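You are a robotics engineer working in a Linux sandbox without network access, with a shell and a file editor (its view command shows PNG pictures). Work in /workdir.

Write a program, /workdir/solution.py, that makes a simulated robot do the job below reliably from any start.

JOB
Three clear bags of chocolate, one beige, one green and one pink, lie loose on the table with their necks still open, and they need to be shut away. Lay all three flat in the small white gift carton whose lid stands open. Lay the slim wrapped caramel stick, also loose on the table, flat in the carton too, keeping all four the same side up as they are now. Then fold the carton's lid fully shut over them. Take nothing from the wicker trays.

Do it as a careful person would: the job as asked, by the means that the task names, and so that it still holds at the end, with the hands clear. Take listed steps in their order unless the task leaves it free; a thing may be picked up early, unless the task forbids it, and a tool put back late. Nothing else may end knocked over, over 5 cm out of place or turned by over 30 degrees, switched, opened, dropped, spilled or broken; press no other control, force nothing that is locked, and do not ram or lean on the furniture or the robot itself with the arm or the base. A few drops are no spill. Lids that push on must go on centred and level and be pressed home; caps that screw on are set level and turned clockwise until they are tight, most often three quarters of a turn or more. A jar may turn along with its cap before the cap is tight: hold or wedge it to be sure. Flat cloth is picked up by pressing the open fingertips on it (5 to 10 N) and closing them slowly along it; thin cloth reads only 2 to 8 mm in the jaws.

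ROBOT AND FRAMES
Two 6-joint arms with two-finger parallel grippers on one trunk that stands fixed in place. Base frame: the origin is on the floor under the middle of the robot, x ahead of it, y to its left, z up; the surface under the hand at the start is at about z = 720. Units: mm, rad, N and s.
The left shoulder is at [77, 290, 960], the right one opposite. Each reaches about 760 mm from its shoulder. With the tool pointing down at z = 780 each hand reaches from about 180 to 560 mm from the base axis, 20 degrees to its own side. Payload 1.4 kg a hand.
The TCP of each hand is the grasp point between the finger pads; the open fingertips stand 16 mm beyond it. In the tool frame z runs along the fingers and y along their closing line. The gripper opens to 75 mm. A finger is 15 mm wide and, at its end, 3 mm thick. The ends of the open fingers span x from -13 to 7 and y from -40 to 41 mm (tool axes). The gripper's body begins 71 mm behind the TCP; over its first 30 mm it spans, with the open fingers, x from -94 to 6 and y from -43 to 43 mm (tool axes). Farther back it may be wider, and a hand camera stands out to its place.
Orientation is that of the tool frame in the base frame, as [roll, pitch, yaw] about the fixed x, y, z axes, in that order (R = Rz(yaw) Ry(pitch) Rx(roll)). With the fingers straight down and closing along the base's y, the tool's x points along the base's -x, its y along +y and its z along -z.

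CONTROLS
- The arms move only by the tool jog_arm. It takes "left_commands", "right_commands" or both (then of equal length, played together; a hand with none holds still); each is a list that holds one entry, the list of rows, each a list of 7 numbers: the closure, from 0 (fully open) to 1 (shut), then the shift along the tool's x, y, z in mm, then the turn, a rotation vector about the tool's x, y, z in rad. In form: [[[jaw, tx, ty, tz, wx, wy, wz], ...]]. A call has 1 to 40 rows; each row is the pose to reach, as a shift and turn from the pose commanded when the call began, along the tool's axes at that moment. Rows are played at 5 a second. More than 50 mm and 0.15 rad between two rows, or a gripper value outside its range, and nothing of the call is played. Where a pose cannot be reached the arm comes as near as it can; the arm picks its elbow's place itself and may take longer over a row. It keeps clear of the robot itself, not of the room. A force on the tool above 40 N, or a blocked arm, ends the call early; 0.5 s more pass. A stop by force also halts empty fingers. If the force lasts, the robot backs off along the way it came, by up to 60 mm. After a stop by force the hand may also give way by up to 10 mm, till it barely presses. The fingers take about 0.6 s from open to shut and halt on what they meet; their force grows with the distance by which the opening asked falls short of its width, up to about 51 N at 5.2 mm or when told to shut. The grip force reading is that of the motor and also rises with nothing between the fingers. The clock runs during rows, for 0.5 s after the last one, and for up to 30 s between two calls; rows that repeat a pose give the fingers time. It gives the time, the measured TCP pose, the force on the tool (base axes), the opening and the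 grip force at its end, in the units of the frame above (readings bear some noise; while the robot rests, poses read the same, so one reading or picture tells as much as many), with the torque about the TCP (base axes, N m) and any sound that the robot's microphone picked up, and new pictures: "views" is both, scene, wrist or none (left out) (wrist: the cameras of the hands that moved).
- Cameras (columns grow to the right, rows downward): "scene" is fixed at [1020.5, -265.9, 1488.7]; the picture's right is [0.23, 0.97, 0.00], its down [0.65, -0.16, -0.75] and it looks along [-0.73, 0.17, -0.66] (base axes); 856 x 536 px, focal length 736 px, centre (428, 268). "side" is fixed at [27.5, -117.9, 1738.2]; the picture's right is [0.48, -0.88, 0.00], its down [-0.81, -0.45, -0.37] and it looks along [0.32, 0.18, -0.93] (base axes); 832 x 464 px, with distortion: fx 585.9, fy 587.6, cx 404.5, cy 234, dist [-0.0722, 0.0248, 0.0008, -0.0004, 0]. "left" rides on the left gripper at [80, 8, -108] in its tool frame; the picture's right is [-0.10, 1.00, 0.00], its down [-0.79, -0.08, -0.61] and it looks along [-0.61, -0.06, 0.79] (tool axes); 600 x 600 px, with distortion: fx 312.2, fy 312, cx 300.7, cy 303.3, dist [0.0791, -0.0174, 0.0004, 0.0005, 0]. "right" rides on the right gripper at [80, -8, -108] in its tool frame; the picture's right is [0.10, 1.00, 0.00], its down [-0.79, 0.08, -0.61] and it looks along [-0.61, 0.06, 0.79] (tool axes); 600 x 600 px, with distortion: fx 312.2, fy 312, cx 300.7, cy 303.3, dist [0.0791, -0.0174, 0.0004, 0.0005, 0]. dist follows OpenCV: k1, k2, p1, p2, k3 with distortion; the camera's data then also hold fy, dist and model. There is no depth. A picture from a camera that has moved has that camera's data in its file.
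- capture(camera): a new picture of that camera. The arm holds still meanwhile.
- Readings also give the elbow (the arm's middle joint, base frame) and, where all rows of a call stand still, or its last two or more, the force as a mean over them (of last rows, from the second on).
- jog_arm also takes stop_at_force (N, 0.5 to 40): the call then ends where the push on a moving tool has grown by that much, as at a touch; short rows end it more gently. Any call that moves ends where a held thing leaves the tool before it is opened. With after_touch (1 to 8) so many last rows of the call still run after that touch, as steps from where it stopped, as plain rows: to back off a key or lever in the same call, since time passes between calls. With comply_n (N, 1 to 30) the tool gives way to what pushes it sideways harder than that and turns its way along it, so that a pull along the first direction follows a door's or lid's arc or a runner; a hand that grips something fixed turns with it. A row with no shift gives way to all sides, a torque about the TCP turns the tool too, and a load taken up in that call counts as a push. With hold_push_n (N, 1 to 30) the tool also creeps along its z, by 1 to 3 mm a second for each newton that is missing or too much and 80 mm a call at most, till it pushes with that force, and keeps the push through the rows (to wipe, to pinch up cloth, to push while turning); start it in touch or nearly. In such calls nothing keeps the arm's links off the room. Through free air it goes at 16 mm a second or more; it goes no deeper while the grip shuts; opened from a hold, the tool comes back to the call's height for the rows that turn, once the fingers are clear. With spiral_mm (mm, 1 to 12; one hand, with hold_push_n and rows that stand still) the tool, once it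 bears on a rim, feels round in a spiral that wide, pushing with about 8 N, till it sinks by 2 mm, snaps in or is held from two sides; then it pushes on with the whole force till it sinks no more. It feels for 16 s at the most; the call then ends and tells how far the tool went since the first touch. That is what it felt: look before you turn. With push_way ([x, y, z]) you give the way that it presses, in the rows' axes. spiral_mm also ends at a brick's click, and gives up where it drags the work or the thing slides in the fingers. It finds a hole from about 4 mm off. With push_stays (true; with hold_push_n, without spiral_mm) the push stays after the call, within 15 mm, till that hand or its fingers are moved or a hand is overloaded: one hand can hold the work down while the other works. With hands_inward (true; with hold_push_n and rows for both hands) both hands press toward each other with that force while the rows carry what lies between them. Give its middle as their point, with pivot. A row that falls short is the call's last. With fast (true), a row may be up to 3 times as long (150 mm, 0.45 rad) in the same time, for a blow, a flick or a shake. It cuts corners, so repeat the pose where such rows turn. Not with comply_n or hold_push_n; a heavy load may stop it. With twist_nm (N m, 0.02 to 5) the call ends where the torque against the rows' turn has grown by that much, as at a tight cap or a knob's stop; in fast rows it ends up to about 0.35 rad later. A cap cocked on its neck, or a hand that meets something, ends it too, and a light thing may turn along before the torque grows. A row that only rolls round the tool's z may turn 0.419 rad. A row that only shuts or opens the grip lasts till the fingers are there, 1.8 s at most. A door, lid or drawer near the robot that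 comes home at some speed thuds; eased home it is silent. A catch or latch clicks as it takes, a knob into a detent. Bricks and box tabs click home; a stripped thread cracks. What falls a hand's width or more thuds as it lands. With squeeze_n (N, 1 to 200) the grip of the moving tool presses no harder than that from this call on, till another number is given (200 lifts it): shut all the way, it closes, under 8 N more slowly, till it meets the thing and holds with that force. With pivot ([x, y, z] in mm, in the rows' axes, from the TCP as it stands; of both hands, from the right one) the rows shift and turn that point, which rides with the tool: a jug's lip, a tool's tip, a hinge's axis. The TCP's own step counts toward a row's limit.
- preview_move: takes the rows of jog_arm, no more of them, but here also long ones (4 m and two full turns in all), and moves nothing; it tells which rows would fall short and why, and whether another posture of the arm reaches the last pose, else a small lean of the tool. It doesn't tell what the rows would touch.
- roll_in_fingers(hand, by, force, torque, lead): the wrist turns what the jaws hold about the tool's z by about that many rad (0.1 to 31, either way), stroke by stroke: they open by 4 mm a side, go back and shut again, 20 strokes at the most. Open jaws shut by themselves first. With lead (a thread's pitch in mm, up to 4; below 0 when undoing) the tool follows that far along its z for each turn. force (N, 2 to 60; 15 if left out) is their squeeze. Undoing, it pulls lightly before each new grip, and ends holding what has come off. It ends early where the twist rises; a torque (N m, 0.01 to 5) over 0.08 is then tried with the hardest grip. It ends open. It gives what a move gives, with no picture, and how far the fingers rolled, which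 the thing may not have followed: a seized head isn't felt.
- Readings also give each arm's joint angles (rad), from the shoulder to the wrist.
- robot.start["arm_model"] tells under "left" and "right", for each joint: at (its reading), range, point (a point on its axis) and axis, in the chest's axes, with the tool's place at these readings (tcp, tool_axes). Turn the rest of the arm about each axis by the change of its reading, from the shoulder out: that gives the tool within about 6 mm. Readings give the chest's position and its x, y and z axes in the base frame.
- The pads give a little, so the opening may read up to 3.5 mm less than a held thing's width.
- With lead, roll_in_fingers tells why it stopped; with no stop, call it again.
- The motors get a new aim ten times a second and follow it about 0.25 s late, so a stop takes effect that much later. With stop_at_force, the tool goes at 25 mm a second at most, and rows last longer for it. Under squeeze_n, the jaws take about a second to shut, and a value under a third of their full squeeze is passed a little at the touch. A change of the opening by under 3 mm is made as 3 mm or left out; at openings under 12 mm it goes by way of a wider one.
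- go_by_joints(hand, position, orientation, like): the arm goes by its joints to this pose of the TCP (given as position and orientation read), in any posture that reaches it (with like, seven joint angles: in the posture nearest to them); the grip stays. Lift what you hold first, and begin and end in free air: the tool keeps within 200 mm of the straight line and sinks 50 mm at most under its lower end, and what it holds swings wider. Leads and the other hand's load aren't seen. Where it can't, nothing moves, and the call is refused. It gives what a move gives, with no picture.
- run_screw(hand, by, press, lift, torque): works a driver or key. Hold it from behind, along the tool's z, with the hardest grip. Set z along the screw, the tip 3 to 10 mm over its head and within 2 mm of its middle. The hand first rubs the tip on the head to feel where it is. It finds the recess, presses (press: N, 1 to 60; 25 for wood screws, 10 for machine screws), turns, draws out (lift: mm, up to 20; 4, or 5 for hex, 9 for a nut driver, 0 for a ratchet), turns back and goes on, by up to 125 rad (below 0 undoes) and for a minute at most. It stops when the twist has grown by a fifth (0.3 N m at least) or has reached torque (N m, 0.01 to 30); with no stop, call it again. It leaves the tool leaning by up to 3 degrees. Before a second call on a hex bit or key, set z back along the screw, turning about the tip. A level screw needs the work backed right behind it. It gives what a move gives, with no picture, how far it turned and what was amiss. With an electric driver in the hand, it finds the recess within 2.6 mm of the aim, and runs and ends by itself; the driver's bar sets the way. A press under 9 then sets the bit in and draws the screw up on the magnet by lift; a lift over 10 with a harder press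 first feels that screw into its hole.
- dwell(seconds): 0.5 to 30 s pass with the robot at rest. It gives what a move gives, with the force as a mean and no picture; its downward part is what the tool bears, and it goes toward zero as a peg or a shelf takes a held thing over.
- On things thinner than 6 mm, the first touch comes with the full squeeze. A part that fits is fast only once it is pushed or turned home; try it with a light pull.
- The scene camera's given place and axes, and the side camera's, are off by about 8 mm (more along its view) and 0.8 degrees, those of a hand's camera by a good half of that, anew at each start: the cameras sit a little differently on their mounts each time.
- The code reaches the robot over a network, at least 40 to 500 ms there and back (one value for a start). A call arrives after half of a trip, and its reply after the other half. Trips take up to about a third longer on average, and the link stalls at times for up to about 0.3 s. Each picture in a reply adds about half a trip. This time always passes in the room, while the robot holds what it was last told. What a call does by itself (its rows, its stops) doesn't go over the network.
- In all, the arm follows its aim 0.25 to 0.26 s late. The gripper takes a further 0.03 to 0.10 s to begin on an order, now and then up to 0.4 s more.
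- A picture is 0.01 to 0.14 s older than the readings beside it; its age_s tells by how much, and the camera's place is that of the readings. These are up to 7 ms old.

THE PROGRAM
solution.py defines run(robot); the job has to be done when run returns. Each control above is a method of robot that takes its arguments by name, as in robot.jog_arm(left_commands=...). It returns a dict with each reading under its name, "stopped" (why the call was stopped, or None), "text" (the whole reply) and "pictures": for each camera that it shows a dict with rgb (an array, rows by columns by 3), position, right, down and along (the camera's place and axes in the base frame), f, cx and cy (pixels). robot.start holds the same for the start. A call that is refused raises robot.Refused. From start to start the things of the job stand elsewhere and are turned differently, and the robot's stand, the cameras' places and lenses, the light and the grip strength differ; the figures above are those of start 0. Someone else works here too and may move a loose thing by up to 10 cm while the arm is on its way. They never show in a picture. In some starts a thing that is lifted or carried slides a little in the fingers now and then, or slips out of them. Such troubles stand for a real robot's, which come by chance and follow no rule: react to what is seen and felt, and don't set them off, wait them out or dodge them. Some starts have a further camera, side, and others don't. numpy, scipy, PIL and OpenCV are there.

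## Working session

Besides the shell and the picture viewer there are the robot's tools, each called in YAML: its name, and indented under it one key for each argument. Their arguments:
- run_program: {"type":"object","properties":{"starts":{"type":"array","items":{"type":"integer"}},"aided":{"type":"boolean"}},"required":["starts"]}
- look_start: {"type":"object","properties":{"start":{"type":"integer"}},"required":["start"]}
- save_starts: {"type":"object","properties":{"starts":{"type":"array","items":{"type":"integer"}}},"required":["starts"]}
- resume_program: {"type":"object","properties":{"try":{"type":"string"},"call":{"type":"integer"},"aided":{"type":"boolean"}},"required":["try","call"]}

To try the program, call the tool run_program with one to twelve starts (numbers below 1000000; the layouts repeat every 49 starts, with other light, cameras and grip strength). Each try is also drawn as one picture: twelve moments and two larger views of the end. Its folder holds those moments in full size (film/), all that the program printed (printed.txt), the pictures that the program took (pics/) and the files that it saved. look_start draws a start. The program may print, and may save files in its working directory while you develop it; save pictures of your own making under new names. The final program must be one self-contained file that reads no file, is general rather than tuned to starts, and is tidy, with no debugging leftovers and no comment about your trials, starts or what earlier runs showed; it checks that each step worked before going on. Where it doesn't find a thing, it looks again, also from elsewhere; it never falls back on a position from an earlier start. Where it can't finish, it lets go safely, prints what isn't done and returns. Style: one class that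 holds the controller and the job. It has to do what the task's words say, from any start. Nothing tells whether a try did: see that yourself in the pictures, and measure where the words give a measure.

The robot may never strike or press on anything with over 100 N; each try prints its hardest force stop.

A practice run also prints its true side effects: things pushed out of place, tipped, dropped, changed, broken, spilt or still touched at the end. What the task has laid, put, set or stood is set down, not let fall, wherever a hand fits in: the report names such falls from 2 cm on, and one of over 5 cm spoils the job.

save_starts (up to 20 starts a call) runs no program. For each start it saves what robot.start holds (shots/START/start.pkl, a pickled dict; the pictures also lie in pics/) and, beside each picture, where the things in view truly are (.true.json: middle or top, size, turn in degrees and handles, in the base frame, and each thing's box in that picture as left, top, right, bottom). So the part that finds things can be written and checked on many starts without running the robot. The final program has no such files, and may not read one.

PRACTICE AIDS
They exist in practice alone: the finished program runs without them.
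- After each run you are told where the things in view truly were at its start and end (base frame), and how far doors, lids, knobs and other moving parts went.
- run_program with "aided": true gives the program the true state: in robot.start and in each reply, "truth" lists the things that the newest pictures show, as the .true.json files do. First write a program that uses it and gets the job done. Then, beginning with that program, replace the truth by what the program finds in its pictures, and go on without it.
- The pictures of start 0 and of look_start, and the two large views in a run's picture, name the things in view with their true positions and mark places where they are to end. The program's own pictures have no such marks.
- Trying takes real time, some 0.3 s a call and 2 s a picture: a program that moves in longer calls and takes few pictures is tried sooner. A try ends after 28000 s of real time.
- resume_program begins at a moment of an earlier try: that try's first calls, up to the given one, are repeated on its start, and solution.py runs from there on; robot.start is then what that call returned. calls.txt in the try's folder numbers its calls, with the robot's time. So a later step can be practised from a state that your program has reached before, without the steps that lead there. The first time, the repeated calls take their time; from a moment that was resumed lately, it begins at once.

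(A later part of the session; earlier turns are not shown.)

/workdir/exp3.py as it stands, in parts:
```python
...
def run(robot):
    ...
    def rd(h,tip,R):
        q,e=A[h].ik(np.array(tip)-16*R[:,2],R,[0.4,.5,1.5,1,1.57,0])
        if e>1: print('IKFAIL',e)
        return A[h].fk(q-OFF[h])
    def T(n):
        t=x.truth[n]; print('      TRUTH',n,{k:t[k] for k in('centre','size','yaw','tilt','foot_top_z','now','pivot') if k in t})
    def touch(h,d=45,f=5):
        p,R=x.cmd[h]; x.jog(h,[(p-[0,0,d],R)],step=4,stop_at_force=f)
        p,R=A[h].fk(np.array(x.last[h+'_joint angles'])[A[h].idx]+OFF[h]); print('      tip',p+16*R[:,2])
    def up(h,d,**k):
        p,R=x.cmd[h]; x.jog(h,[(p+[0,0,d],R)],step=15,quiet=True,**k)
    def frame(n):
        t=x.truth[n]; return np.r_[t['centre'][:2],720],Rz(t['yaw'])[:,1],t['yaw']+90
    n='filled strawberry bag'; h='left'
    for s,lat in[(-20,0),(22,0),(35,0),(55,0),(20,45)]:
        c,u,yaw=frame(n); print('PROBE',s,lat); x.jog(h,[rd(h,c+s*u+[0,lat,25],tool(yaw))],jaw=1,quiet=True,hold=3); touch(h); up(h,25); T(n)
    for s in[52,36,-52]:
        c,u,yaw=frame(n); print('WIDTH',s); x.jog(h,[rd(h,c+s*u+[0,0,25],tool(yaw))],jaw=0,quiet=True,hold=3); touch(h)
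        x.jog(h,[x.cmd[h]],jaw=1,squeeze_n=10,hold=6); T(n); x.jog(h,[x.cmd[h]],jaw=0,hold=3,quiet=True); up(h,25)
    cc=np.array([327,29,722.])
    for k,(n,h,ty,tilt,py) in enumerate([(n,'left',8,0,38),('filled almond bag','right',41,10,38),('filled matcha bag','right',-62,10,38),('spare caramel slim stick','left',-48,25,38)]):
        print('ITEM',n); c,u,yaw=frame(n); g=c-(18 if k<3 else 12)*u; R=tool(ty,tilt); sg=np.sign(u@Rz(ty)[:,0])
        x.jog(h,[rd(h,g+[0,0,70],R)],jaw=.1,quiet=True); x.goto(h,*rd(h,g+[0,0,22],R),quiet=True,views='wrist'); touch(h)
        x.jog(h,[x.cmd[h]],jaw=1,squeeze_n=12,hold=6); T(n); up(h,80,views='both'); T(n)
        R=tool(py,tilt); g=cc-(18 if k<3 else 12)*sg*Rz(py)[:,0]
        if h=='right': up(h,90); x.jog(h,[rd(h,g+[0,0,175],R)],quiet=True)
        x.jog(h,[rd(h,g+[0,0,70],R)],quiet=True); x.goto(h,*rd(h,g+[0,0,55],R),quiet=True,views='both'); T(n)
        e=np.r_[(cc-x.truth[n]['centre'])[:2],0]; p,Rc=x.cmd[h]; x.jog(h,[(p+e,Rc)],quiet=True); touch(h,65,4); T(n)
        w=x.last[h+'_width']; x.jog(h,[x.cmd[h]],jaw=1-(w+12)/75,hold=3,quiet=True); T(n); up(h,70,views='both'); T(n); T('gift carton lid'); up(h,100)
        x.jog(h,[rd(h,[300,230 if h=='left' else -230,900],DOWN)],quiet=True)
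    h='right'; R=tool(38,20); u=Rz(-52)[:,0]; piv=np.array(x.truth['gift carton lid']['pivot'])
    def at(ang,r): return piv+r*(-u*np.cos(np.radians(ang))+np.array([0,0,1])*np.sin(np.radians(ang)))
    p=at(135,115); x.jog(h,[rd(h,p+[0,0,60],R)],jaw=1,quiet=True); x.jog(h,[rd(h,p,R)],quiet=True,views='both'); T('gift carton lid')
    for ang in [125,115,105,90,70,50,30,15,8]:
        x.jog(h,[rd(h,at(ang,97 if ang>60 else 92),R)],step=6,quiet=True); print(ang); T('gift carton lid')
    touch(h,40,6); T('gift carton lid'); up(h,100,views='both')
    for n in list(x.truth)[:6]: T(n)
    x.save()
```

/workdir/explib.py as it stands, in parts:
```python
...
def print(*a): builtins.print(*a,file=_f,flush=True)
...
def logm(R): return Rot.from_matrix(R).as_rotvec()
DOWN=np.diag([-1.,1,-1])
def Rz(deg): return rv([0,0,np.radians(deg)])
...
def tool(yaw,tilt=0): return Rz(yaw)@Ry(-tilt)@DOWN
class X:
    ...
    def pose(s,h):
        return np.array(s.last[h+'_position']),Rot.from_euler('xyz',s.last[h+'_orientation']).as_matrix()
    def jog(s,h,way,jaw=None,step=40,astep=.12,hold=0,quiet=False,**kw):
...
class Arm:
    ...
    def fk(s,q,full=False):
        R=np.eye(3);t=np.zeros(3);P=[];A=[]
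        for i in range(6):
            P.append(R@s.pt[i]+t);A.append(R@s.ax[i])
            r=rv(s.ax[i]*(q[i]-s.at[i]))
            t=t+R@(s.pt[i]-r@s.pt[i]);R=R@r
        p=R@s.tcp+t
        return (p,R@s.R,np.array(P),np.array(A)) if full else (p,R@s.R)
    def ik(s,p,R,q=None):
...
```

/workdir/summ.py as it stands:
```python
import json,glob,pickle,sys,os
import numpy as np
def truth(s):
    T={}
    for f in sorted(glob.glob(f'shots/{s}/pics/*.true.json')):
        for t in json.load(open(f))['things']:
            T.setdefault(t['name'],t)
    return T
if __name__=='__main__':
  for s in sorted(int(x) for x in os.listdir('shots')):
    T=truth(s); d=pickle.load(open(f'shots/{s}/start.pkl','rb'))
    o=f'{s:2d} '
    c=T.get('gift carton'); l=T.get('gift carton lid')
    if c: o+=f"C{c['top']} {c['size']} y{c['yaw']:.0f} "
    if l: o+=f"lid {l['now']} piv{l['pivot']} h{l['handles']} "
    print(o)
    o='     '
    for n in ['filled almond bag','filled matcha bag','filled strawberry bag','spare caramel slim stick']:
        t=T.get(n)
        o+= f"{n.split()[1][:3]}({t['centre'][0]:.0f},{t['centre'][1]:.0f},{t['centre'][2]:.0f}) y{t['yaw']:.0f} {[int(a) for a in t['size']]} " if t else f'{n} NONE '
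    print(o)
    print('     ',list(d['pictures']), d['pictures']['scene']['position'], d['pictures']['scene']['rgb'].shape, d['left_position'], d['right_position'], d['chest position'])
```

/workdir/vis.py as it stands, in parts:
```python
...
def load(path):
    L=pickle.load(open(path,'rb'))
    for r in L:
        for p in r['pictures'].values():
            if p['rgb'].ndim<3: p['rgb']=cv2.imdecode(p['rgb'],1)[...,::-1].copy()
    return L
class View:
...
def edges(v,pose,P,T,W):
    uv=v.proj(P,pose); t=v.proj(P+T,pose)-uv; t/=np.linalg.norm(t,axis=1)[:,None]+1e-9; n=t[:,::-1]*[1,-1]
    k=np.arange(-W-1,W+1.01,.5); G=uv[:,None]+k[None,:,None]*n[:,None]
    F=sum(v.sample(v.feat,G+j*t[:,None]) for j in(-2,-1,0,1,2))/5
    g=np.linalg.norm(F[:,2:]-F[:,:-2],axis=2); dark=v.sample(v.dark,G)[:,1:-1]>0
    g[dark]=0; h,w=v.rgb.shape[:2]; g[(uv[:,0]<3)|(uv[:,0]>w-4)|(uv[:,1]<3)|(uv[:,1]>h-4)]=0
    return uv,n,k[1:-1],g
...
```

View /workdir/v/a.png

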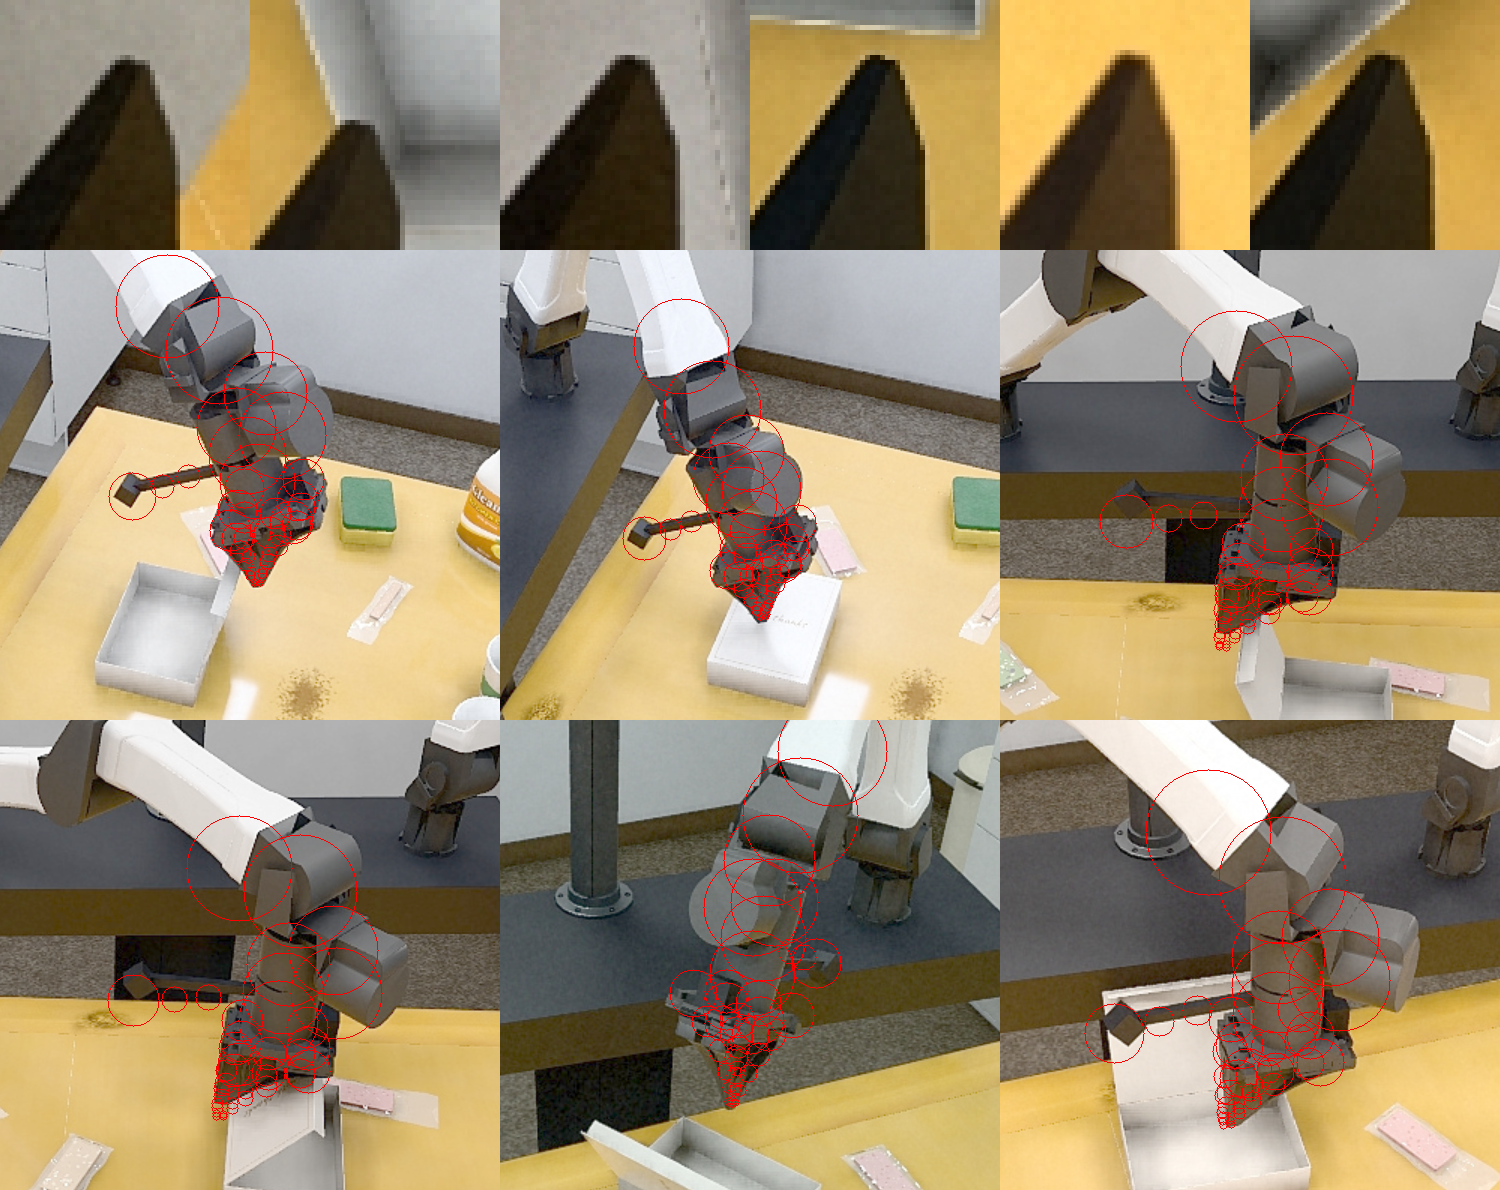

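```bash
cd /workdir; python3 - <<'E'
s=open('exp3.py').read()
a=s.index("    n='filled strawberry bag'; h='left'"); b=s.index("    h='right'; R=tool(38,20)")
new='''    h='right'; out=[]
    x.jog(h,[(np.array([330,-100,930.]),tool(30))],quiet=True)
    for yaw in(-60,-30,0,45,90,135):
      for tilt in(-20,0,25):
        for z in(736,790,850,930):
            p0,R0=x.cmd[h]; R=tool(yaw,tilt)
            rows=[[0.,*map(float,R0.T@(np.array([X,-100,z])-p0)),*map(float,logm(R0.T@R))] for X in range(320,120,-5)]
            r=robot.preview_move(right_commands=[rows]); out.append((yaw,tilt,z,r))
    pickle.dump(out,open('prev.pkl','wb')); print(str(out[9])[:900])
    rng=np.random.default_rng(0); a=A[h]; lag=[]
    q0=a.ik(np.array([350,-250,940.]),tool(0,15))[0]
    for i in range(30):
        qm=a.ik(*x.pose(h),q0)[0]; q=q0+rng.uniform(-1,1,6)*(.1 if i<22 else .02); qc=a.ik(*x.cmd[h],q0)[0]
        x.jog(h,[a.fk(qc+(q-qc)*k/4) for k in range(1,5)],quiet=True); lag.append((qc,qm,q,np.array(x.last[h+'_joint angles'])[a.idx]))
    pickle.dump(lag,open('lag.pkl','wb'))
    x.jog(h,[rd(h,[300,-330,950],DOWN)],quiet=True,views='scene')
    n='spare caramel slim stick'; h='left'; c,u,yaw=frame(n); g=c-12*u; R=tool(-8,40); cc=np.array([327,29,722.]); print('ITEM')
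    x.jog(h,[rd(h,g+[0,0,70],R)],jaw=.1,quiet=True,views='wrist'); x.jog(h,[rd(h,g+[0,0,22],R)],quiet=True,views='wrist'); touch(h,45,7)
    x.jog(h,[x.cmd[h]],jaw=1,squeeze_n=12,hold=6,views='wrist'); T(n); up(h,80,views='both'); T(n)
    R=tool(38,40); g=cc+12*Rz(38)[:,0]
    x.jog(h,[rd(h,g+[0,0,90],R)],quiet=True); x.jog(h,[rd(h,g+[0,0,55],R)],quiet=True,views='both'); T(n)
    e=np.r_[(cc-x.truth[n]['centre'])[:2],-5]; p,Rc=x.cmd[h]; x.jog(h,[(p+e,Rc)],quiet=True); touch(h,35,7); T(n)
    w=x.last[h+'_width']; x.jog(h,[x.cmd[h]],jaw=1-(w+12)/75,hold=3,quiet=True); T(n); up(h,70,views='both'); T(n); up(h,100)
    x.jog(h,[rd(h,[300,330,900],DOWN)],quiet=True)
'''
open('exp4.py','w').write((s[:a]+new+s[b:]).replace("; print(ang); T('gift carton lid')","").replace("for X in range","for XX in range").replace("[X,-100,z]","[XX,-100,z]"))
E
cat explib.py exp4.py > solution.py; sed -n 76,82p runs/006_start0/calls.txt
```

```text
76 140.9 s jog_arm
77 142.5 s jog_arm
78 144.7 s jog_arm
79 146.8 s jog_arm
80 149.0 s jog_arm
81 150.0 s jog_arm
82 151.1 s jog_arm
```

resume_program:
  try: "006_start0"
  call: 79
  aided: true

```text
start 0: the program ran to its end; ended at 253 s after 130 calls; force stops 0; side effects: none; picture: runs/007_start0/film.png
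truly, at the start (base frame, mm): filled almond bag middle [447.0, -143.0, 724.0], turned -49.0 degrees; gift carton top [327.0, 29.0, 722.0], turned -52.0 degrees; filled matcha bag middle [320.0, -224.0, 724.0], turned 28.0 degrees; filled strawberry bag middle [353.0, 208.0, 724.0], turned -82.0 degrees; spare caramel slim stick middle [586.0, 219.0, 723.0], turned 42.0 degrees; gift carton lid middle [379.0, -38.0, 810.0], turned to 120.1 degrees (shut 0.0, open 150.0); cake menu card middle [352.0, -454.0, 757.0], turned -85.0 degrees; pistachio cake middle [394.0, -461.0, 761.0], turned -85.0 degrees; berry cake middle [382.0, -406.0, 760.0], turned -84.0 degrees; tart menu card middle [362.0, -552.0, 749.0], turned -85.0 degrees; pistachio cake middle [424.0, -458.0, 761.0], turned -85.0 degrees; berry cake middle [411.0, -403.0, 759.0], turned -85.0 degrees; milk tart middle [403.0, -567.0, 760.0], turned -85.0 degrees; dark cake middle [438.0, -510.0, 757.0], turned -84.0 degrees; white cake middle [454.0, -450.0, 762.0], turned -85.0 degrees; lemon cake middle [447.0, -396.0, 762.0], turned -84.0 degrees
truly, at the end (base frame, mm): filled almond bag middle [323.0, 27.0, 737.0], turned -55.0 degrees; gift carton top [327.0, 29.0, 722.0], turned -52.0 degrees; filled matcha bag middle [324.0, 32.0, 745.0], turned 127.0 degrees; filled strawberry bag middle [323.0, 31.0, 728.0], turned -49.0 degrees; spare caramel slim stick middle [328.0, 30.0, 753.0], turned 129.0 degrees; gift carton lid middle [325.0, 31.0, 759.0], turned to -0.0 degrees (shut 0.0, open 150.0); gift carton middle [327.0, 29.0, 739.0], turned -52.0 degrees; sponge middle [555.0, 490.0, 736.0]; blueberry name card middle [630.0, -193.0, 734.0], turned -87.0 degrees
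truly, parts that move: gift carton lid turns from 0 (shut) to 150 (open) degrees: 120.1 at the start, -0 to 120.3 on the way, -0 at the end
```

```bash
cd /workdir; D=$(ls -d runs/*start0* | tail -1); echo $D; cat $D/out.txt | grep -v resid | sed -E 's/STOPPED.*as was asked.*/STOP/; s/^t=.* F /F /; s/TRUTH (filled|spare|gift) //; s/(centre|size|yaw|tilt|foot_top_z)//g; s/\.0\b//g' | tr -d "',{}" | paste -sd' ' | tr -s ' ' | sed -E 's/(PROBE|WIDTH|ITEM)/\n\1/g'; python3 - $D <<'E'
import sys; from vis import *
L=np.array(pickle.load(open(sys.argv[1]+'/lag.pkl','rb')))*1000
mv=L[:,3]-L[:,1]; lag=L[:,2]-L[:,3]
for j in range(6):
    print(j,*[f'{lag[m,j].mean():.1f}+-{lag[m,j].std():.1f} ({m.sum()})' for m in(mv[:,j]>40,(mv[:,j]>3)&(mv[:,j]<40),(mv[:,j]<-3)&(mv[:,j]>-40),mv[:,j]<-40)])
d=pickle.load(open('shots/0/start.pkl','rb')); v=View(d['pictures']['scene'])
for uv in[(170,232),(725,148),(170,143)]:
    r=v.R@np.r_[(uv-v.c)/v.f,1]; print(v.p+r*(893-v.p[2])/r[2])
r=v.R@np.r_[((179,265)-v.c)/v.f,1]; print(v.p+r*(140-v.p[0])/r[0])
E
```

```text
runs/007_start0
(-60 25 790 stopped: None text: "right hand would fall short: row 17 18 19 20 21 22 23 24 25 26 27 28 29 30 31 32 33 34 35 36 37 38 39 40 (row 17: the arm would meet the robots body; short by 6 mm and 0 rad; no clear posture reaches the last pose from here)" right hand would fall short: "row 17 18 19 20 21 22 23 24 25 26 27 28 29 30 31 32 33 34 35 36 37 38 39 40 (row 17: the arm would meet the robots body; short by 6 mm and 0 rad; no clear posture reaches the last pose from here)" truth: [name: filled almond bag : [323 27 737] : [50 128 8] : -55 : 0 : [732 741] name: gift carton top: [327 29 722] : [100 150] : -52 name: filled matcha bag : [326 29 745] : [50 128 8] : 
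ITEM STOP F [-0.5 -0.1 0.5] w 67.3 0 tip [597.5 208.08 724.47] F [-0.5 0.9 0.3] w 28.3 12.2 caramel slim stick : [587 210 724] : [29 116 7] : 84 : 0 : [720 727] caramel slim stick : [581 212 792] : [29 116 7] : 84 : 1 : [787 797] caramel slim stick : [330 26 782] : [29 116 7] : 130 : 0 : [778 786] STOP F [-1.2 0.5 1.7] w 28.3 11.6 tip [336.73 38.1 752.62] caramel slim stick : [330 28 751] : [29 116 7] : 129 : 0 : [747 755] caramel slim stick : [328 31 751] : [29 116 7] : 129 : 1 : [747 755] caramel slim stick : [328 30 753] : [29 116 7] : 129 : 0 : [749 756] carton lid : [379 -38 810] now: 120.3 pivot: [361 -15 759] STOP F [0.8 -0.6 1.2] w 0 24.5 [heard: thud] tip [305.56 59.34 764.91] carton lid : [325 31 759] now: -0 pivot: [361 -15 759] almond bag : [323 27 737] : [50 128 8] : -55 : 0 : [732 741] carton : [327 29 739] : [110 160 38] : -52 : 0 : [720 758] matcha bag : [324 32 745] : [50 128 8] : 127 : 0 : [741 749] strawberry bag : [323 31 728] : [50 128 8] : -49 : 0 : [724 732] caramel slim stick : [328 30 753] : [29 116 7] : 129 : 0 : [749 756] carton lid : [325 31 759] now: -0 pivot: [361 -15 759]
0 6.3+-3.2 (8) 5.6+-2.0 (6) -1.7+-3.8 (6) -2.6+-1.7 (8)
1 8.7+-3.4 (6) 8.8+-3.5 (5) -5.4+-3.8 (6) -7.0+-3.3 (7)
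2 8.1+-4.5 (12) 9.5+-2.9 (5) -3.3+-2.8 (3) -4.0+-4.2 (8)
3 -4.9+-1.7 (7) -6.6+-2.2 (6) -14.2+-2.7 (6) -13.2+-2.5 (9)
4 13.3+-2.3 (6) 9.5+-2.5 (4) 5.4+-2.3 (7) 0.8+-2.0 (5)
5 5.6+-2.8 (7) 4.7+-2.8 (8) -5.6+-1.2 (5) -2.5+-2.9 (5)
[ 225.22 -415.6   893.  ]
[212.73 383.84 893.  ]
[   5.35 -419.94  893.  ]
[ 140.   -432.81  766.65]
```

```bash
cd /workdir
python3 - <<'E'
from vis import *
import re
P=pickle.load(open('runs/007_start0/prev.pkl','rb')); o={}
for yaw,tilt,z,r in P:
    m=re.search(r'\(row (\d+): (.*?);',r['text'])
    o.setdefault((yaw,tilt),[]).append('ok' if not m else f"{325-5*int(m[1])}{'B' if 'body' in m[2] else 'r'}")
    if not m: ok={k:v for k,v in r.items() if k!='truth'}
print(o); print(ok)
for s,pts in((0,[(258,181),(433,121),(170,232),(725,148),(179,265)]),):
  d=pickle.load(open(f'shots/{s}/start.pkl','rb')); v=View(d['pictures']['scene']); ray=lambda uv:v.R@np.r_[(uv-v.c)/v.f,1]
  r=ray(pts[0]); p=v.p+r*(60-v.p[0])/r[0]; print(p)
  for uv in pts[1:4]:
    r=ray(uv); e=v.p+r*(p[2]-v.p[2])/r[2]; print(e)
  r=ray(pts[4]); print(v.p+r*(e[0]-v.p[0])/r[0])
E
```

```text
{(-60, -20): ['200B', '200B', '195B', 'ok'], (-60, 0): ['225B', '210B', '195B', '130r'], (-60, 25): ['250B', '240B', '220r', '220r'], (-30, -20): ['175B', '185B', '185B', 'ok'], (-30, 0): ['250B', '190B', '185B', 'ok'], (-30, 25): ['295B', '280B', '185B', 'ok'], (0, -20): ['150B', '170B', '170B', 'ok'], (0, 0): ['260B', '170B', '165B', 'ok'], (0, 25): ['305B', '300B', '170B', 'ok'], (45, -20): ['190B', '190B', '190B', '320r'], (45, 0): ['230B', '200B', '190B', 'ok'], (45, 25): ['260B', '255B', '190B', 'ok'], (90, -20): ['215B', '215B', '195B', 'ok'], (90, 0): ['215B', '215B', '195B', 'ok'], (90, 25): ['215B', '215B', '195B', 'ok'], (135, -20): ['265B', '275B', '215B', 'ok'], (135, 0): ['265B',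 '260B', '200B', 'ok'], (135, 25): ['240B', '220B', '195B', 'ok']}
{'stopped': None, 'text': 'every row is in reach', 'every row is in reach': '', 'pictures': {}}
[  60.   -300.69  841.46]
[-49.73   0.97 841.46]
[ 156.41 -428.56  841.46]
[142.84 440.06 841.46]
[ 142.84 -432.27  768.98]
```

```bash
cd /workdir
mkdir -p src; cat > src/a_head.py <<'E'
"""Lay three chocolate bags and a caramel stick in a gift carton and fold its lid shut.

The carton, whose shape is known, also serves to calibrate each arm and its camera. Every
packet is found again from close by before it is gripped, and is set down on a stack in the
middle of the carton. Poses are 4 x 4 matrices in the base frame; units are mm, rad and N.
"""
from itertools import product
from types import SimpleNamespace as Record

import cv2
import numpy as np
from numpy.linalg import inv, norm
from scipy.optimize import least_squares
from scipy.spatial.transform import Rotation

DEG = np.pi / 180
TABLE = 720.0
HANDS = {"left": 1, "right": -1}

# The carton's frame lies on the table under its middle, with x toward the hinge.
HALF_WIDTH, HALF_LENGTH, RIM, FLOOR = 54.7, 79.7, 38.0, 4.0
LID, FLAP, LID_OPEN = 110.5, 17.0, 120 * DEG

# A packet's frame lies under its middle, with x toward the neck. Sizes are half sizes; the
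# sweet's middle lies at x = sweet_at.
BAG = Record(name="bag", film=(63, 23), sweet=(36.5, 16), sweet_at=-20, grip=44, thick=8.5)
STICK = Record(name="stick", film=(57, 14), sweet=(32.5, 6), sweet_at=-13, grip=28, thick=7.0)
PACKETS = {"beige bag": BAG, "green bag": BAG, "pink bag": BAG, "caramel stick": STICK}

E
cat > src/b_geo.py <<'E'

def pose(position=(0, 0, 0), turn=(0, 0, 0)):
    """Poses from positions and rotation vectors, which broadcast against each other."""
    position, turn = np.broadcast_arrays(np.asarray(position, float), np.asarray(turn, float))
    out = np.zeros(position.shape[:-1] + (4, 4))
    rotation = Rotation.from_rotvec(turn.reshape(-1, 3).copy()).as_matrix()
    out[..., :3, :3] = rotation.reshape(out.shape[:-2] + (3, 3))
    out[..., :3, 3], out[..., 3, 3] = position, 1
    return out


def shift(x=0.0, y=0.0, z=0.0):
    return pose(np.stack(np.broadcast_arrays(x, y, z), -1))


def spin(axis, angle):
    return pose(turn=np.multiply.outer(angle, np.eye(3)["xyz".index(axis)]))


def on_table(x, y, yaw):
    return shift(x, y, TABLE) @ spin("z", yaw)


def yaw_of(frame):
    return np.arctan2(frame[..., 1, 0], frame[..., 0, 0])


def levelled(frame):
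    return on_table(frame[0, 3], frame[1, 3], yaw_of(frame))


def turn_of(frame):
    return Rotation.from_matrix(frame[..., :3, :3]).as_rotvec()


def apart(one, other):
    """Distance between two frames as seen from above."""
    return norm(one[..., :2, 3] - other[..., :2, 3], axis=-1)


def carry(frame, points):
    """Points (n x 3) given in one frame or many, expressed in the parent frame."""
    return points @ np.swapaxes(frame[..., :3, :3], -1, -2) + frame[..., None, :3, 3]


def wrap(angle, period=2 * np.pi):
    return (angle + period / 2) % period - period / 2


def ramp(value, zero, one):
    return np.clip((value - zero) / (one - zero), 0, 1)


def grid(*axes):
    """All combinations of the given values, one flat array for each axis."""
    return [a.ravel().astype(float) for a in np.meshgrid(*axes, indexing="ij")]


def span(limit, step):
    return np.arange(-int(limit / step), int(limit / step) + 1) * step


def project(view, points, camera=None):
    """Pixels at which a view shows the points."""
    camera = view.camera if camera is None else camera
    local = (points - camera[:3, 3]) @ camera[:3, :3]
    depth = np.maximum(local[..., 2], 1e-3)
    x, y = np.clip(local[..., 0] / depth, -1.5, 1.5), np.clip(local[..., 1] / depth, -1.5, 1.5)
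    k1, k2, p1, p2, k3 = view.dist
    r = np.minimum(x * x + y * y, 2.5)
    gain = 1 + r * (k1 + r * (k2 + r * k3))
    return np.stack([x * gain + 2 * p1 * x * y + p2 * (r + 2 * x * x),
                     y * gain + 2 * p2 * x * y + p1 * (r + 2 * y * y)], -1) * view.f + view.centre


def sample(image, pixels, outside=0.0):
    """Values of an image at a list or a table of pixels."""
    table = pixels.reshape(-1, pixels.shape[-2], 2).astype(np.float32)
    values = cv2.remap(image, table, None, cv2.INTER_LINEAR, borderValue=outside)
    return values.reshape(pixels.shape[:-1] + image.shape[2:])


def blur(image, sigma):
    return cv2.GaussianBlur(image.astype(np.float32), (0, 0), sigma)


def cover(mask, pixels):
    """Mark the convex hull of the pixels in a mask."""
    cv2.fillConvexPoly(mask, cv2.convexHull(np.round(pixels).astype(np.int32)), 1)


def carton_faces(lid):
    """Corners of the four walls, the floor, the lid and its flap in the carton's frame."""
    foot = np.array([[1, 1, 0], [1, -1, 0], [-1, -1, 0], [-1, 1, 0]]) * [HALF_WIDTH, HALF_LENGTH, 0]
    rim = foot + [0, 0, RIM]
    out, inward = np.array([[-np.cos(lid), 0, np.sin(lid)], [-np.sin(lid), 0, -np.cos(lid)]])
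    fold = rim[:2] + (LID - 2.3) * out + [[0, -2, 0], [0, 2, 0]]
    walls = [[foot[i], foot[i - 1], rim[i - 1], rim[i]] for i in range(4)]
    return np.array(walls + [foot + [0, 0, 2],
                             [rim[0], rim[1], rim[1] + LID * out, rim[0] + LID * out],
                             [fold[0], fold[1], fold[1] + FLAP * inward, fold[0] + FLAP * inward]])


def unobstructed(points, eye, lid):
    """Which points the carton leaves in sight of the eye (all in the carton's frame)."""
    rays = eye - points
    rays = rays / norm(rays, axis=-1, keepdims=True)
    free = np.ones(rays.shape[:-1], bool)
    for face in carton_faces(lid):
        sides = face[[1, 3]] - face[0]
        normal = np.cross(*sides)
        far = ((face[0] - points) @ normal) / (rays @ normal + 1e-9)
        hit = (points + far[..., None] * rays - face[0]) @ sides.T / (sides ** 2).sum(1)
        free &= ~((far > 0.5) & (abs(hit - 0.5) < 0.5).all(-1))
    return free


def carton_edges(eye, lid):
    """Points on the carton's edges that the eye can see, and the edges' directions there."""
    faces = carton_faces(lid)
    lines = [wall[pair] for wall in faces[:4] for pair in ([0, 1], [2, 3], [0, 3])]
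    lines += [faces[5][pair] for pair in ([1, 2], [2, 3], [3, 0])] + [faces[6][[2, 3]]]
    points, along = [], []
    for a, b in lines:
        count = int(norm(b - a) / 8)
        points += [a + (b - a) * (i + 0.5) / count for i in range(count)]
        along += [(b - a) / norm(b - a)] * count
    seen = unobstructed(np.array(points), eye, lid)
    return np.array(points)[seen], np.array(along)[seen]

E
cat > src/d_see.py <<'E'

    # ------------------------------------------------------------------ pictures

    def make_view(self, name, picture):
        """A picture with its camera and with soft maps of what its pixels show."""
        view = Record(name=name, hand=name if name in HANDS else None, ridges=None,
                      f=np.array([picture["f"], picture.get("fy", picture["f"])]),
                      centre=np.array([picture["cx"], picture["cy"]]) - 0.5,
                      dist=picture.get("dist", np.zeros(5)), camera=self.camera_pose(picture),
                      rgb=blur(picture["rgb"], 0.7))
        view.hidden = np.zeros(view.rgb.shape[:2], np.float32)
        if view.hand:
            arm = self.arms[name]
            view.joints = self.read_joints(name)
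            view.camera = self.tool_pose(name) @ arm.mount
            view.hidden[int(project(view, np.array([6, 0, -55]), arm.mount)[1]):] = 1
            for side in (1, -1):
                finger = (FINGER_OUTLINE + [0, self.opening(name) / 2, 0]) * [1, side, 1]
                cover(view.hidden, project(view, finger, arm.mount))
        red, green, blue = np.moveaxis(np.log(view.rgb + 12), 2, 0)
        yellow, warm, light = (red + green) / 2 - blue, red - green, view.rgb.max(2)
        wood = (yellow > 0.45) & (warm > 0) & (warm < 0.6 * yellow) & (light > 90)
        tone, warmth, view.light = ([np.median(m[wood]) for m in (yellow, warm, light)]
                                    if wood.sum() > 2000 else (0.85, 0.22, 200))
        view.pale = 1 - yellow / tone
        view.rosy = warm - warmth * yellow / tone
        lit = ramp(light / view.light, 0.3, 0.45)
        bleached = ramp(view.pale, 0.36, 0.54)
        tinted = np.maximum(ramp(view.pale, 0.93, 0.85), ramp(abs(view.rosy), 0.06, 0.12))
        view.wood = lit * (1 - bleached) * ramp(abs(view.rosy), 0.2, 0.12)
        view.film = lit * bleached * tinted
        view.white = lit * bleached * (1 - tinted)
        view.hidden[light < 0.22 * view.light] = 1
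        view.hidden = cv2.dilate(view.hidden, np.ones((5, 5)))
        return view

    @staticmethod
    def camera_pose(picture):
        axes = np.array([picture["right"], picture["down"], picture["along"]]).T
        return pose(picture["position"], Rotation.from_matrix(axes).as_rotvec())

    # ------------------------------------------------------------------ seeing the carton

    @staticmethod
    def ridge_maps(view):
        """Soft maps of the picture's edges, one for each of eight directions."""
        if view.ridges is None:
            shade = np.dstack([np.log(view.rgb.mean(2) + 12), 0.9 * view.pale])
            gx, gy = (cv2.Sobel(shade, -1, i, 1 - i, scale=1 / 8) for i in (1, 0))
            maps = []
            for angle in np.arange(8) * np.pi / 8:
                c, s = float(np.cos(angle)), float(np.sin(angle))
                across = norm(c * gx + s * gy, axis=2) - 1.5 * norm(c * gy - s * gx, axis=2)
                edge = ramp(across, 0.005, 0.06) * (1 - view.hidden)
                maps.append(np.pad(blur(edge, 3 if view.hand else 2), 1))
            view.ridges = np.array(maps)
        return view.ridges

    def align_carton(self, view, frame, lids, reach, swing, heights=(0,)):
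        """The carton's frame and lid angle near a guess that best meet the picture's edges."""
        ridges = self.ridge_maps(view)
        offsets = np.stack(grid(span(reach, 4), span(reach, 4), heights), -1)
        best = (-1, frame, lids[0])
        for yaw, lid in product(span(swing, 3 * DEG), lids):
            turned = frame @ spin("z", yaw)
            points, along = carton_edges((inv(turned) @ view.camera)[:3, 3], lid)
            way = project(view, carry(turned, points + along)) - project(view, carry(turned, points))
            layer = np.round(np.arctan2(-way[:, 0], way[:, 1]) * 8 / np.pi).astype(int) % 8
            pixels = project(view, carry(turned, points) + offsets[:, None]) + 1.5
            column = np.clip(pixels[..., 0], 0, ridges.shape[2] - 1).astype(int)
            row = np.clip(pixels[..., 1], 0, ridges.shape[1] - 1).astype(int)
            score = ridges[layer, row, column].sum(1) / np.sqrt(len(points))
            if score.max() > best[0]:
                best = (score.max(), pose(offsets[score.argmax()]) @ turned, lid)
        return best[1:]

    @staticmethod
    def nearest_edges(view, points, ahead, width):
        """For model edge points: the picture's edge nearby, its normal, weight and visibility."""
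        pixels = project(view, points)
        way = project(view, ahead) - pixels
        way /= norm(way, axis=1, keepdims=True) + 1e-9
        normal, steps = way[:, ::-1] * [1, -1], span(width + 1, 0.25)
        lines = pixels[:, None] + steps[:, None] * normal[:, None]
        colour = np.mean([sample(view.rgb, lines + i * way[:, None]) for i in range(-2, 3)], 0)
        shade = colour @ [[1 / 3, 0.75], [1 / 3, 0.75], [1 / 3, -1.5]]
        slope = norm(shade[:, 4:] - shade[:, :-4], axis=2) / (colour.mean((1, 2))[:, None] + 20)
        clear = sample(view.hidden, lines, 1.0).max(1) < 0.01
        steps = steps[2:-2]
        peak = (slope * np.exp(-0.25 * (steps / width) ** 2)).argmax(1)
        weight = ramp(slope[np.arange(len(peak)), peak], 0.01, 0.05)
        weight *= clear & (abs(steps[peak]) < width)
        return pixels + steps[peak, None] * normal, normal, weight, clear

    def fit_carton(self, view, frame, lid, lid_play=0.3 * DEG):
        """Refine the carton's frame and lid angle on the picture's edges."""
        play = np.array([1e3, 1e3, 30, 0.1, 0.1, 10, lid_play] if view.hand else
                        [1e3, 1e3, 1, 0.005, 0.005, 10, lid_play])
        state = np.zeros(7)
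        for width in (9, 6, 4, 3, 2) if view.hand else (5, 3, 2, 2):
            now, angle = frame @ pose(state[:3], state[3:6]), lid + state[6]
            points, along = carton_edges((inv(now) @ view.camera)[:3, 3], angle)
            target, normal, weight, clear = self.nearest_edges(
                view, carry(now, points), carry(now, points + along), width)
            swing = np.cross([0, 1, 0], points - [HALF_WIDTH, 0, RIM])
            swing[points[:, 2] < RIM + 1e-3] = 0

            def misfit(x):
                placed = carry(frame @ pose(x[:3], x[3:6]), points + swing * (lid + x[6] - angle))
                return np.r_[weight * ((project(view, placed) - target) * normal).sum(1), x / play]

            found = least_squares(misfit, state, loss="cauchy", f_scale=width / 4,
                                  x_scale=[1, 1, 1] + [0.005] * 4, max_nfev=15)
            state = found.x
        met = (weight > 0.3) & (abs(found.fun[:-7]) < 1.2 * weight)
        return Record(frame=frame @ pose(state[:3], state[3:6]), lid=lid + state[6], met=met.sum(),
                      share=met.sum() / max(clear.sum(), 1),
                      spread=np.linalg.pinv(found.jac.T @ found.jac, hermitian=True)[:6, :6])

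    def carton_guesses(self, views, lid):
        """Frames at which the views agree on something pale of the carton's shape, best first."""
        x, y, yaw = grid(np.arange(200, 700, 14), np.arange(-350, 420, 14), np.arange(24) * 15 * DEG)
        frames, faces = on_table(x, y, yaw), carton_faces(lid)
        opening = faces[4] + [0, 0, RIM - 12]
        points = np.array([f[0] + u * (f[1] - f[0]) + v * (f[3] - f[0]) for f in (opening, faces[5])
                           for u in (0.08, 0.36, 0.64, 0.92) for v in (0.1, 0.5, 0.9)])
        points, score = carry(frames, points), np.zeros(len(x))
        for view in views:
            vote = (view.white + 0.7 * view.film - view.wood) * (1 - view.hidden)
            vote = blur(vote, 3) * (0.5 if view.hand else 1)
            score += np.concatenate([sample(vote, project(view, part)).mean(1)
                                     for part in np.array_split(points, 8)])
        guesses = []
        for _ in range(8):
            i = score.argmax()
            guesses.append(frames[i])
            score[(apart(frames, frames[i]) < 50) & (abs(wrap(yaw - yaw[i])) < 40 * DEG)] = -9
        return guesses

    def search_carton(self, views, lid):
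        """The carton as the fixed cameras see it, wherever it stands; None if they don't."""
        fixed, best, most = [v for v in views if not v.hand], None, 0
        for guess in self.carton_guesses(views, lid):
            fits = [self.fit_carton(v, *self.align_carton(v, guess, [lid], 40, 21.5 * DEG))
                    for v in fixed]
            fit = max(fits, key=lambda f: f.met * f.share)
            if fit.share > 0.6 and fit.met > 60 and fit.met * fit.share > most:
                best, most = fit, fit.met * fit.share
            if most > 115:
                break
        return best

    # ------------------------------------------------------------------ seeing the packets

    def top_view(self, view, frame, half_x, half_y, step):
        """Pixels of a grid on a frame's plane (rows along x), and which of them are out of sight."""
        x, y = np.meshgrid(span(half_x, step), span(half_y, step), indexing="ij")
        points = carry(frame, np.dstack([x, y, 0 * x]))
        pixels = project(view, points)
        hidden = view.hidden.copy()
        if self.carton and abs(frame[2, 3] - TABLE) < 12 and not self.in_carton(frame, step):
            for face in carton_faces(self.carton.lid):
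                cover(hidden, project(view, carry(self.carton.frame, face)))
        return pixels, sample(hidden, pixels, 1.0)

    def in_carton(self, frame, step=1):
        x, y = (inv(self.carton.frame) @ frame)[:2, 3]
        return step == 1 and abs(x) < HALF_WIDTH and abs(y) < HALF_LENGTH

    def spot_packets(self, view):
        """Everything on the table that a view shows to be a bag or a stick."""
        step, middle = 3, shift(480, 30, TABLE + 4)
        pixels, hidden = self.top_view(view, middle, 360, 660, step)
        wood, film, white = (sample(m, pixels) * (1 - hidden)
                             for m in (view.wood, view.film, view.white))
        other = 1 - wood - film - white - hidden
        within = film + 0.2 * white - wood - other
        around = wood + 0.5 * (white + hidden) - 0.5 * (other + film)
        x, y = np.meshgrid(span(81, step), span(81, step), indexing="ij")
        yaws, found = np.arange(20) * np.pi / 20, []
        for shape in (BAG, STICK):
            scores = []
            for yaw in yaws:
                beyond = np.maximum(abs(x * np.cos(yaw) + y * np.sin(yaw)) - shape.film[0],
                                    abs(y * np.cos(yaw) - x * np.sin(yaw)) - shape.film[1])
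                core, ring = beyond < -1, (beyond > 3) & (beyond < 12)
                scores.append(cv2.filter2D(within, -1, core / core.sum())
                              + cv2.filter2D(around, -1, ring / ring.sum()))
            score, turn = np.max(scores, 0), np.argmax(scores, 0)
            for _ in range(6):
                i, j = np.unravel_index(score.argmax(), score.shape)
                if score[i, j] < 0.95:
                    break
                place = middle[:2, 3] + (np.array([i, j]) - np.array(score.shape) // 2) * step
                packet = self.fit_packet(view, shape, on_table(*place, yaws[turn[i, j]]))
                packet.patch = score[i, j]
                packet.score = packet.outline + packet.sweet + score[i, j] - 1
                found.append(packet)
                cv2.circle(score, (int(j), int(i)), 14, 0, -1)
        return found

    def fit_packet(self, view, shape, frame, reach=12, swing=9 * DEG, film=1.0, either_way=True):
        """Refine a packet's frame, within its plane, on the edges of its film and its sweet."""
        half_x, half_y = shape.film[0] + reach + 8, shape.film[1] + reach + 8
        window = np.s_[half_x - reach:half_x + reach + 1, half_y - reach:half_y + reach + 1]
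        shade = np.dstack([np.log(view.rgb.mean(2) + 12), 1.5 * view.rosy])

        def border(maps, middle, size):
            """Mean of four edge maps (-x, +x, -y, +y) along a rectangle's sides, for each shift."""
            total = 0
            for edge, (axis, sign) in zip(maps, product((0, 1), (-1, 1))):
                length = 2 * int(size[1 - axis] - 2) + 1
                line = cv2.blur(edge.astype(np.float32), (1, length) if axis else (length, 1))
                at = np.array([middle, 0.0]) + sign * size[axis] * np.eye(2)[axis]
                moved = cv2.warpAffine(line, np.array([[1, 0, -at[1]], [0, 1, -at[0]]]),
                                       line.shape[::-1])
                total = total + moved[window] * (0.3 if axis else 0.2)
            return total

        def slopes(image):
            return [cv2.Sobel(image, -1, i, 1 - i, scale=1 / 8) for i in (0, 1)]

        best = {}
        for yaw in span(swing, 1.5 * DEG):
            turned = frame @ spin("z", yaw)
            pixels, hidden = self.top_view(view, turned @ shift(z=4), half_x, half_y, 1)
            rise = slopes(sample(np.minimum(view.pale, 0.8), pixels))
            outline = border([np.tanh(np.maximum(sign * g, 0) / 0.09) * (1 - hidden)
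                              for g in rise for sign in (1, -1)], 0, shape.film)
            pixels, hidden = self.top_view(view, turned @ shift(z=shape.thick - 1), half_x, half_y, 1)
            gx, gy = (norm(g, axis=2) for g in slopes(sample(shade, pixels)))
            ends, sides = (np.tanh(np.maximum(a - b, 0) / 0.04) * (1 - hidden)
                           for a, b in ((gx, gy), (gy, gx)))
            for way in (1, -1) if either_way else (1,):
                sweet = border([ends, ends, sides, sides], way * shape.sweet_at, shape.sweet)
                total = blur(film * outline + sweet, 0.8)
                i, j = np.unravel_index(total.argmax(), total.shape)
                if way not in best or total[i, j] > best[way].total:
                    at = turned @ shift(i - reach, j - reach) @ spin("z", (way < 0) * np.pi)
                    best[way] = Record(frame=at, shape=shape, total=total[i, j], view=view.name,
                                       outline=outline[i, j], sweet=sweet[i, j])
        packet = max(best.values(), key=lambda p: p.total)
        packet.lead = packet.total - min(p.total for p in best.values())
        top = packet.frame @ shift(shape.sweet_at, 0, shape.thick - 1)
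        pixels, hidden = self.top_view(view, top, shape.sweet[0] - 3, shape.sweet[1] - 2, 1)
        weight = sample(view.film, pixels) * (1 - hidden)
        packet.tinted = weight.mean()
        packet.rosy = (sample(view.rosy, pixels) * weight).sum() / (weight.sum() + 1e-6)
        packet.name = ("caramel stick" if shape is STICK else "green bag" if packet.rosy < -0.07
                       else "pink bag" if packet.rosy > 0.1 else "beige bag")
        return packet
E
cat > t_see.py <<'E'
import sys,pickle,time
from summ import truth
src=open('src/a_head.py').read()+"FINGER_OUTLINE=np.array([[9,-1,16],[9,4,16],[-13,-1,10],[-38,-1,-25],[-60,-1,-60],[7,33,-58]])\n"+open('src/b_geo.py').read()+'''
class J:
    carton=None
    def __init__(s,d):
        s.d=d; s.arms={h:Record(mount=inv(s.tool_pose(h))@s.camera_pose(d['pictures'][h])) for h in HANDS}
    def tool_pose(s,h): return pose(s.d[h+'_position'],Rotation.from_euler('xyz',s.d[h+'_orientation']).as_rotvec())
    def read_joints(s,h): return None
    def opening(s,h): return s.d[h+'_width']
'''+open('src/d_see.py').read()
exec(src)
N={'filled almond bag':'beige bag','filled matcha bag':'green bag','filled strawberry bag':'pink bag','spare caramel slim stick':'caramel stick'}
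def one(s):
    cv2.setNumThreads(1)
    d=pickle.load(open(f'shots/{s}/start.pkl','rb')); j=J(d); T=truth(s); V=[j.make_view(n,p) for n,p in d['pictures'].items()]
    t=time.time(); c=j.search_carton([v for v in V if v.name!='side'],LID_OPEN); g=T['gift carton']; gc=g.get('top',g.get('centre'))
    o=f"{s}:"+(f"{norm(c.frame[:2,3]-gc[:2]):.0f}mm,{wrap(yaw_of(c.frame)-g['yaw']*DEG)/DEG:.0f}d,{c.met},{c.share:.2f},{time.time()-t:.0f}s" if c else 'NONE')
    j.carton=c; R=[]
    for v in V:
        for p in j.spot_packets(v):
            m=[n for n in N if norm(p.frame[:2,3]-T[n]['centre'][:2])<(55 if v.hand else 40) and abs(wrap(yaw_of(p.frame)-(T[n]['yaw']+90)*DEG,np.pi))<12*DEG and PACKETS[N[n]] is p.shape]
            R.append(dict(s=s,v=v.name,shape=p.shape.name,true=N[m[0]] if m else None,name=p.name,flip=bool(m) and abs(wrap(yaw_of(p.frame)-(T[m[0]]['yaw']+90)*DEG))>1,xy=p.frame[:2,3],**{k:float(getattr(p,k)) for k in('score','patch','outline','sweet','lead','rosy','tinted')},im=sample(v.rgb,j.top_view(v,p.frame@shift(z=5),75,37,1)[0])))
    return o,R
if __name__=='__main__':
    from multiprocessing import Pool
    r=Pool(2).map(one,range(30)); print(*[a for a,_ in r]); pickle.dump(sum([b for _,b in r],[]),open('det.pkl','wb'))
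E
cat > t_see2.py <<'E'
import pickle,numpy as np
np.set_printoptions(precision=2,suppress=True,linewidth=170)
R=pickle.load(open('det.pkl','rb')); K=('score','patch','outline','sweet','tinted','rosy')
for n in['beige bag','green bag','pink bag','caramel stick']:
    A=[r for r in R if r['true']==n]; print(n,{v:sum(r['v']==v for r in A) for v in('scene','side','left','right')},'flip',sum(r['flip'] for r in A),'misnamed',sum(r['name']!=n for r in A),*[f"{k}{np.percentile([r[k] for r in A],[0,10,50,100])}" for k in K])
for n in['bag','stick']:
    A=[r for r in R if not r['true'] and r['shape']==n]; print('false',n,len(A),*[f"{k}{np.percentile([r[k] for r in A],[50,90,100])}" for k in K])
E
export OMP_NUM_THREADS=1 OPENBLAS_NUM_THREADS=1; time python3 t_see.py; python3 t_see2.py | tr -s ' '
```

```text
0:5mm,0d,153,0.97,0s 1:10mm,0d,150,0.97,1s 2:7mm,-1d,142,0.96,0s 3:14mm,-0d,133,0.92,0s 4:15mm,-1d,121,0.96,0s 5:10mm,-1d,145,0.94,0s 6:18mm,-0d,149,0.91,0s 7:8mm,-0d,145,0.91,0s 8:21mm,-0d,162,0.99,1s 9:22mm,1d,166,0.95,0s 10:21mm,0d,163,0.97,0s 11:18mm,1d,136,0.97,0s 12:6mm,0d,119,0.90,1s 13:18mm,1d,100,0.90,1s 14:10mm,0d,123,0.87,1s 15:21mm,-0d,148,0.97,0s 16:5mm,-0d,126,0.91,1s 17:18mm,1d,149,0.94,0s 18:6mm,-0d,117,0.95,1s 19:9mm,177d,114,0.89,1s 20:11mm,-0d,151,0.98,0s 21:17mm,-1d,125,0.91,1s 22:6mm,-1d,131,0.91,0s 23:32mm,-0d,168,0.95,0s 24:20mm,1d,123,0.94,0s 25:8mm,-1d,164,0.94,1s 26:9mm,-0d,153,0.92,0s 27:25mm,-0d,147,0.90,0s 28:19mm,0d,140,0.97,0s 29:19mm,-0d,171,0.98,1s
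beige bag {'scene': 35, 'side': 25, 'left': 24, 'right': 41} flip 16 misnamed 0 score[0.61 0.8 1.58 2.48] patch[0.95 1.09 1.51 1.99] outline[0.03 0.26 0.47 0.84] sweet[0.25 0.34 0.59 0.94] tinted[0. 0.49 0.93 1. ] rosy[-0.02 0.01 0.04 0.08]
green bag {'scene': 36, 'side': 28, 'left': 13, 'right': 51} flip 20 misnamed 17 score[0.44 0.77 1.9 2.57] patch[0.99 1.07 1.65 1.97] outline[0.2 0.28 0.52 0.87] sweet[0.09 0.36 0.69 0.91] tinted[0.11 0.68 0.93 1. ] rosy[-0.19 -0.16 -0.13 0.03]
pink bag {'scene': 34, 'side': 31, 'left': 60, 'right': 7} flip 27 misnamed 8 score[0.52 0.85 1.77 2.61] patch[0.98 1.1 1.61 1.99] outline[0.21 0.3 0.51 0.86] sweet[0.25 0.36 0.69 0.93] tinted[0.45 0.77 1. 1. ] rosy[0.03 0.12 0.17 0.22]
caramel stick {'scene': 38, 'side': 27, 'left': 46, 'right': 15} flip 18 misnamed 0 score[0.59 0.81 1.72 2.31] patch[1.02 1.11 1.73 1.98] outline[0.14 0.32 0.61 0.88] sweet[0.14 0.25 0.41 0.73] tinted[0.12 0.83 1. 1. ] rosy[0.02 0.05 0.08 0.13]
false bag 319 score[0.86 1.16 1.7 ] patch[1.19 1.31 1.63] outline[0.26 0.4 0.64] sweet[0.41 0.65 0.85] tinted[0.84 0.99 1. ] rosy[0.04 0.08 0.21]
false stick 583 score[0.93 1.22 1.62] patch[1.27 1.37 1.66] outline[0.34 0.47 0.65] sweet[0.36 0.51 0.68] tinted[0.95 1. 1. ] rosy[0.04 0.15 0.25]
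real	1m10.855s
user	2m10.905s
sys	0m1.758s
```

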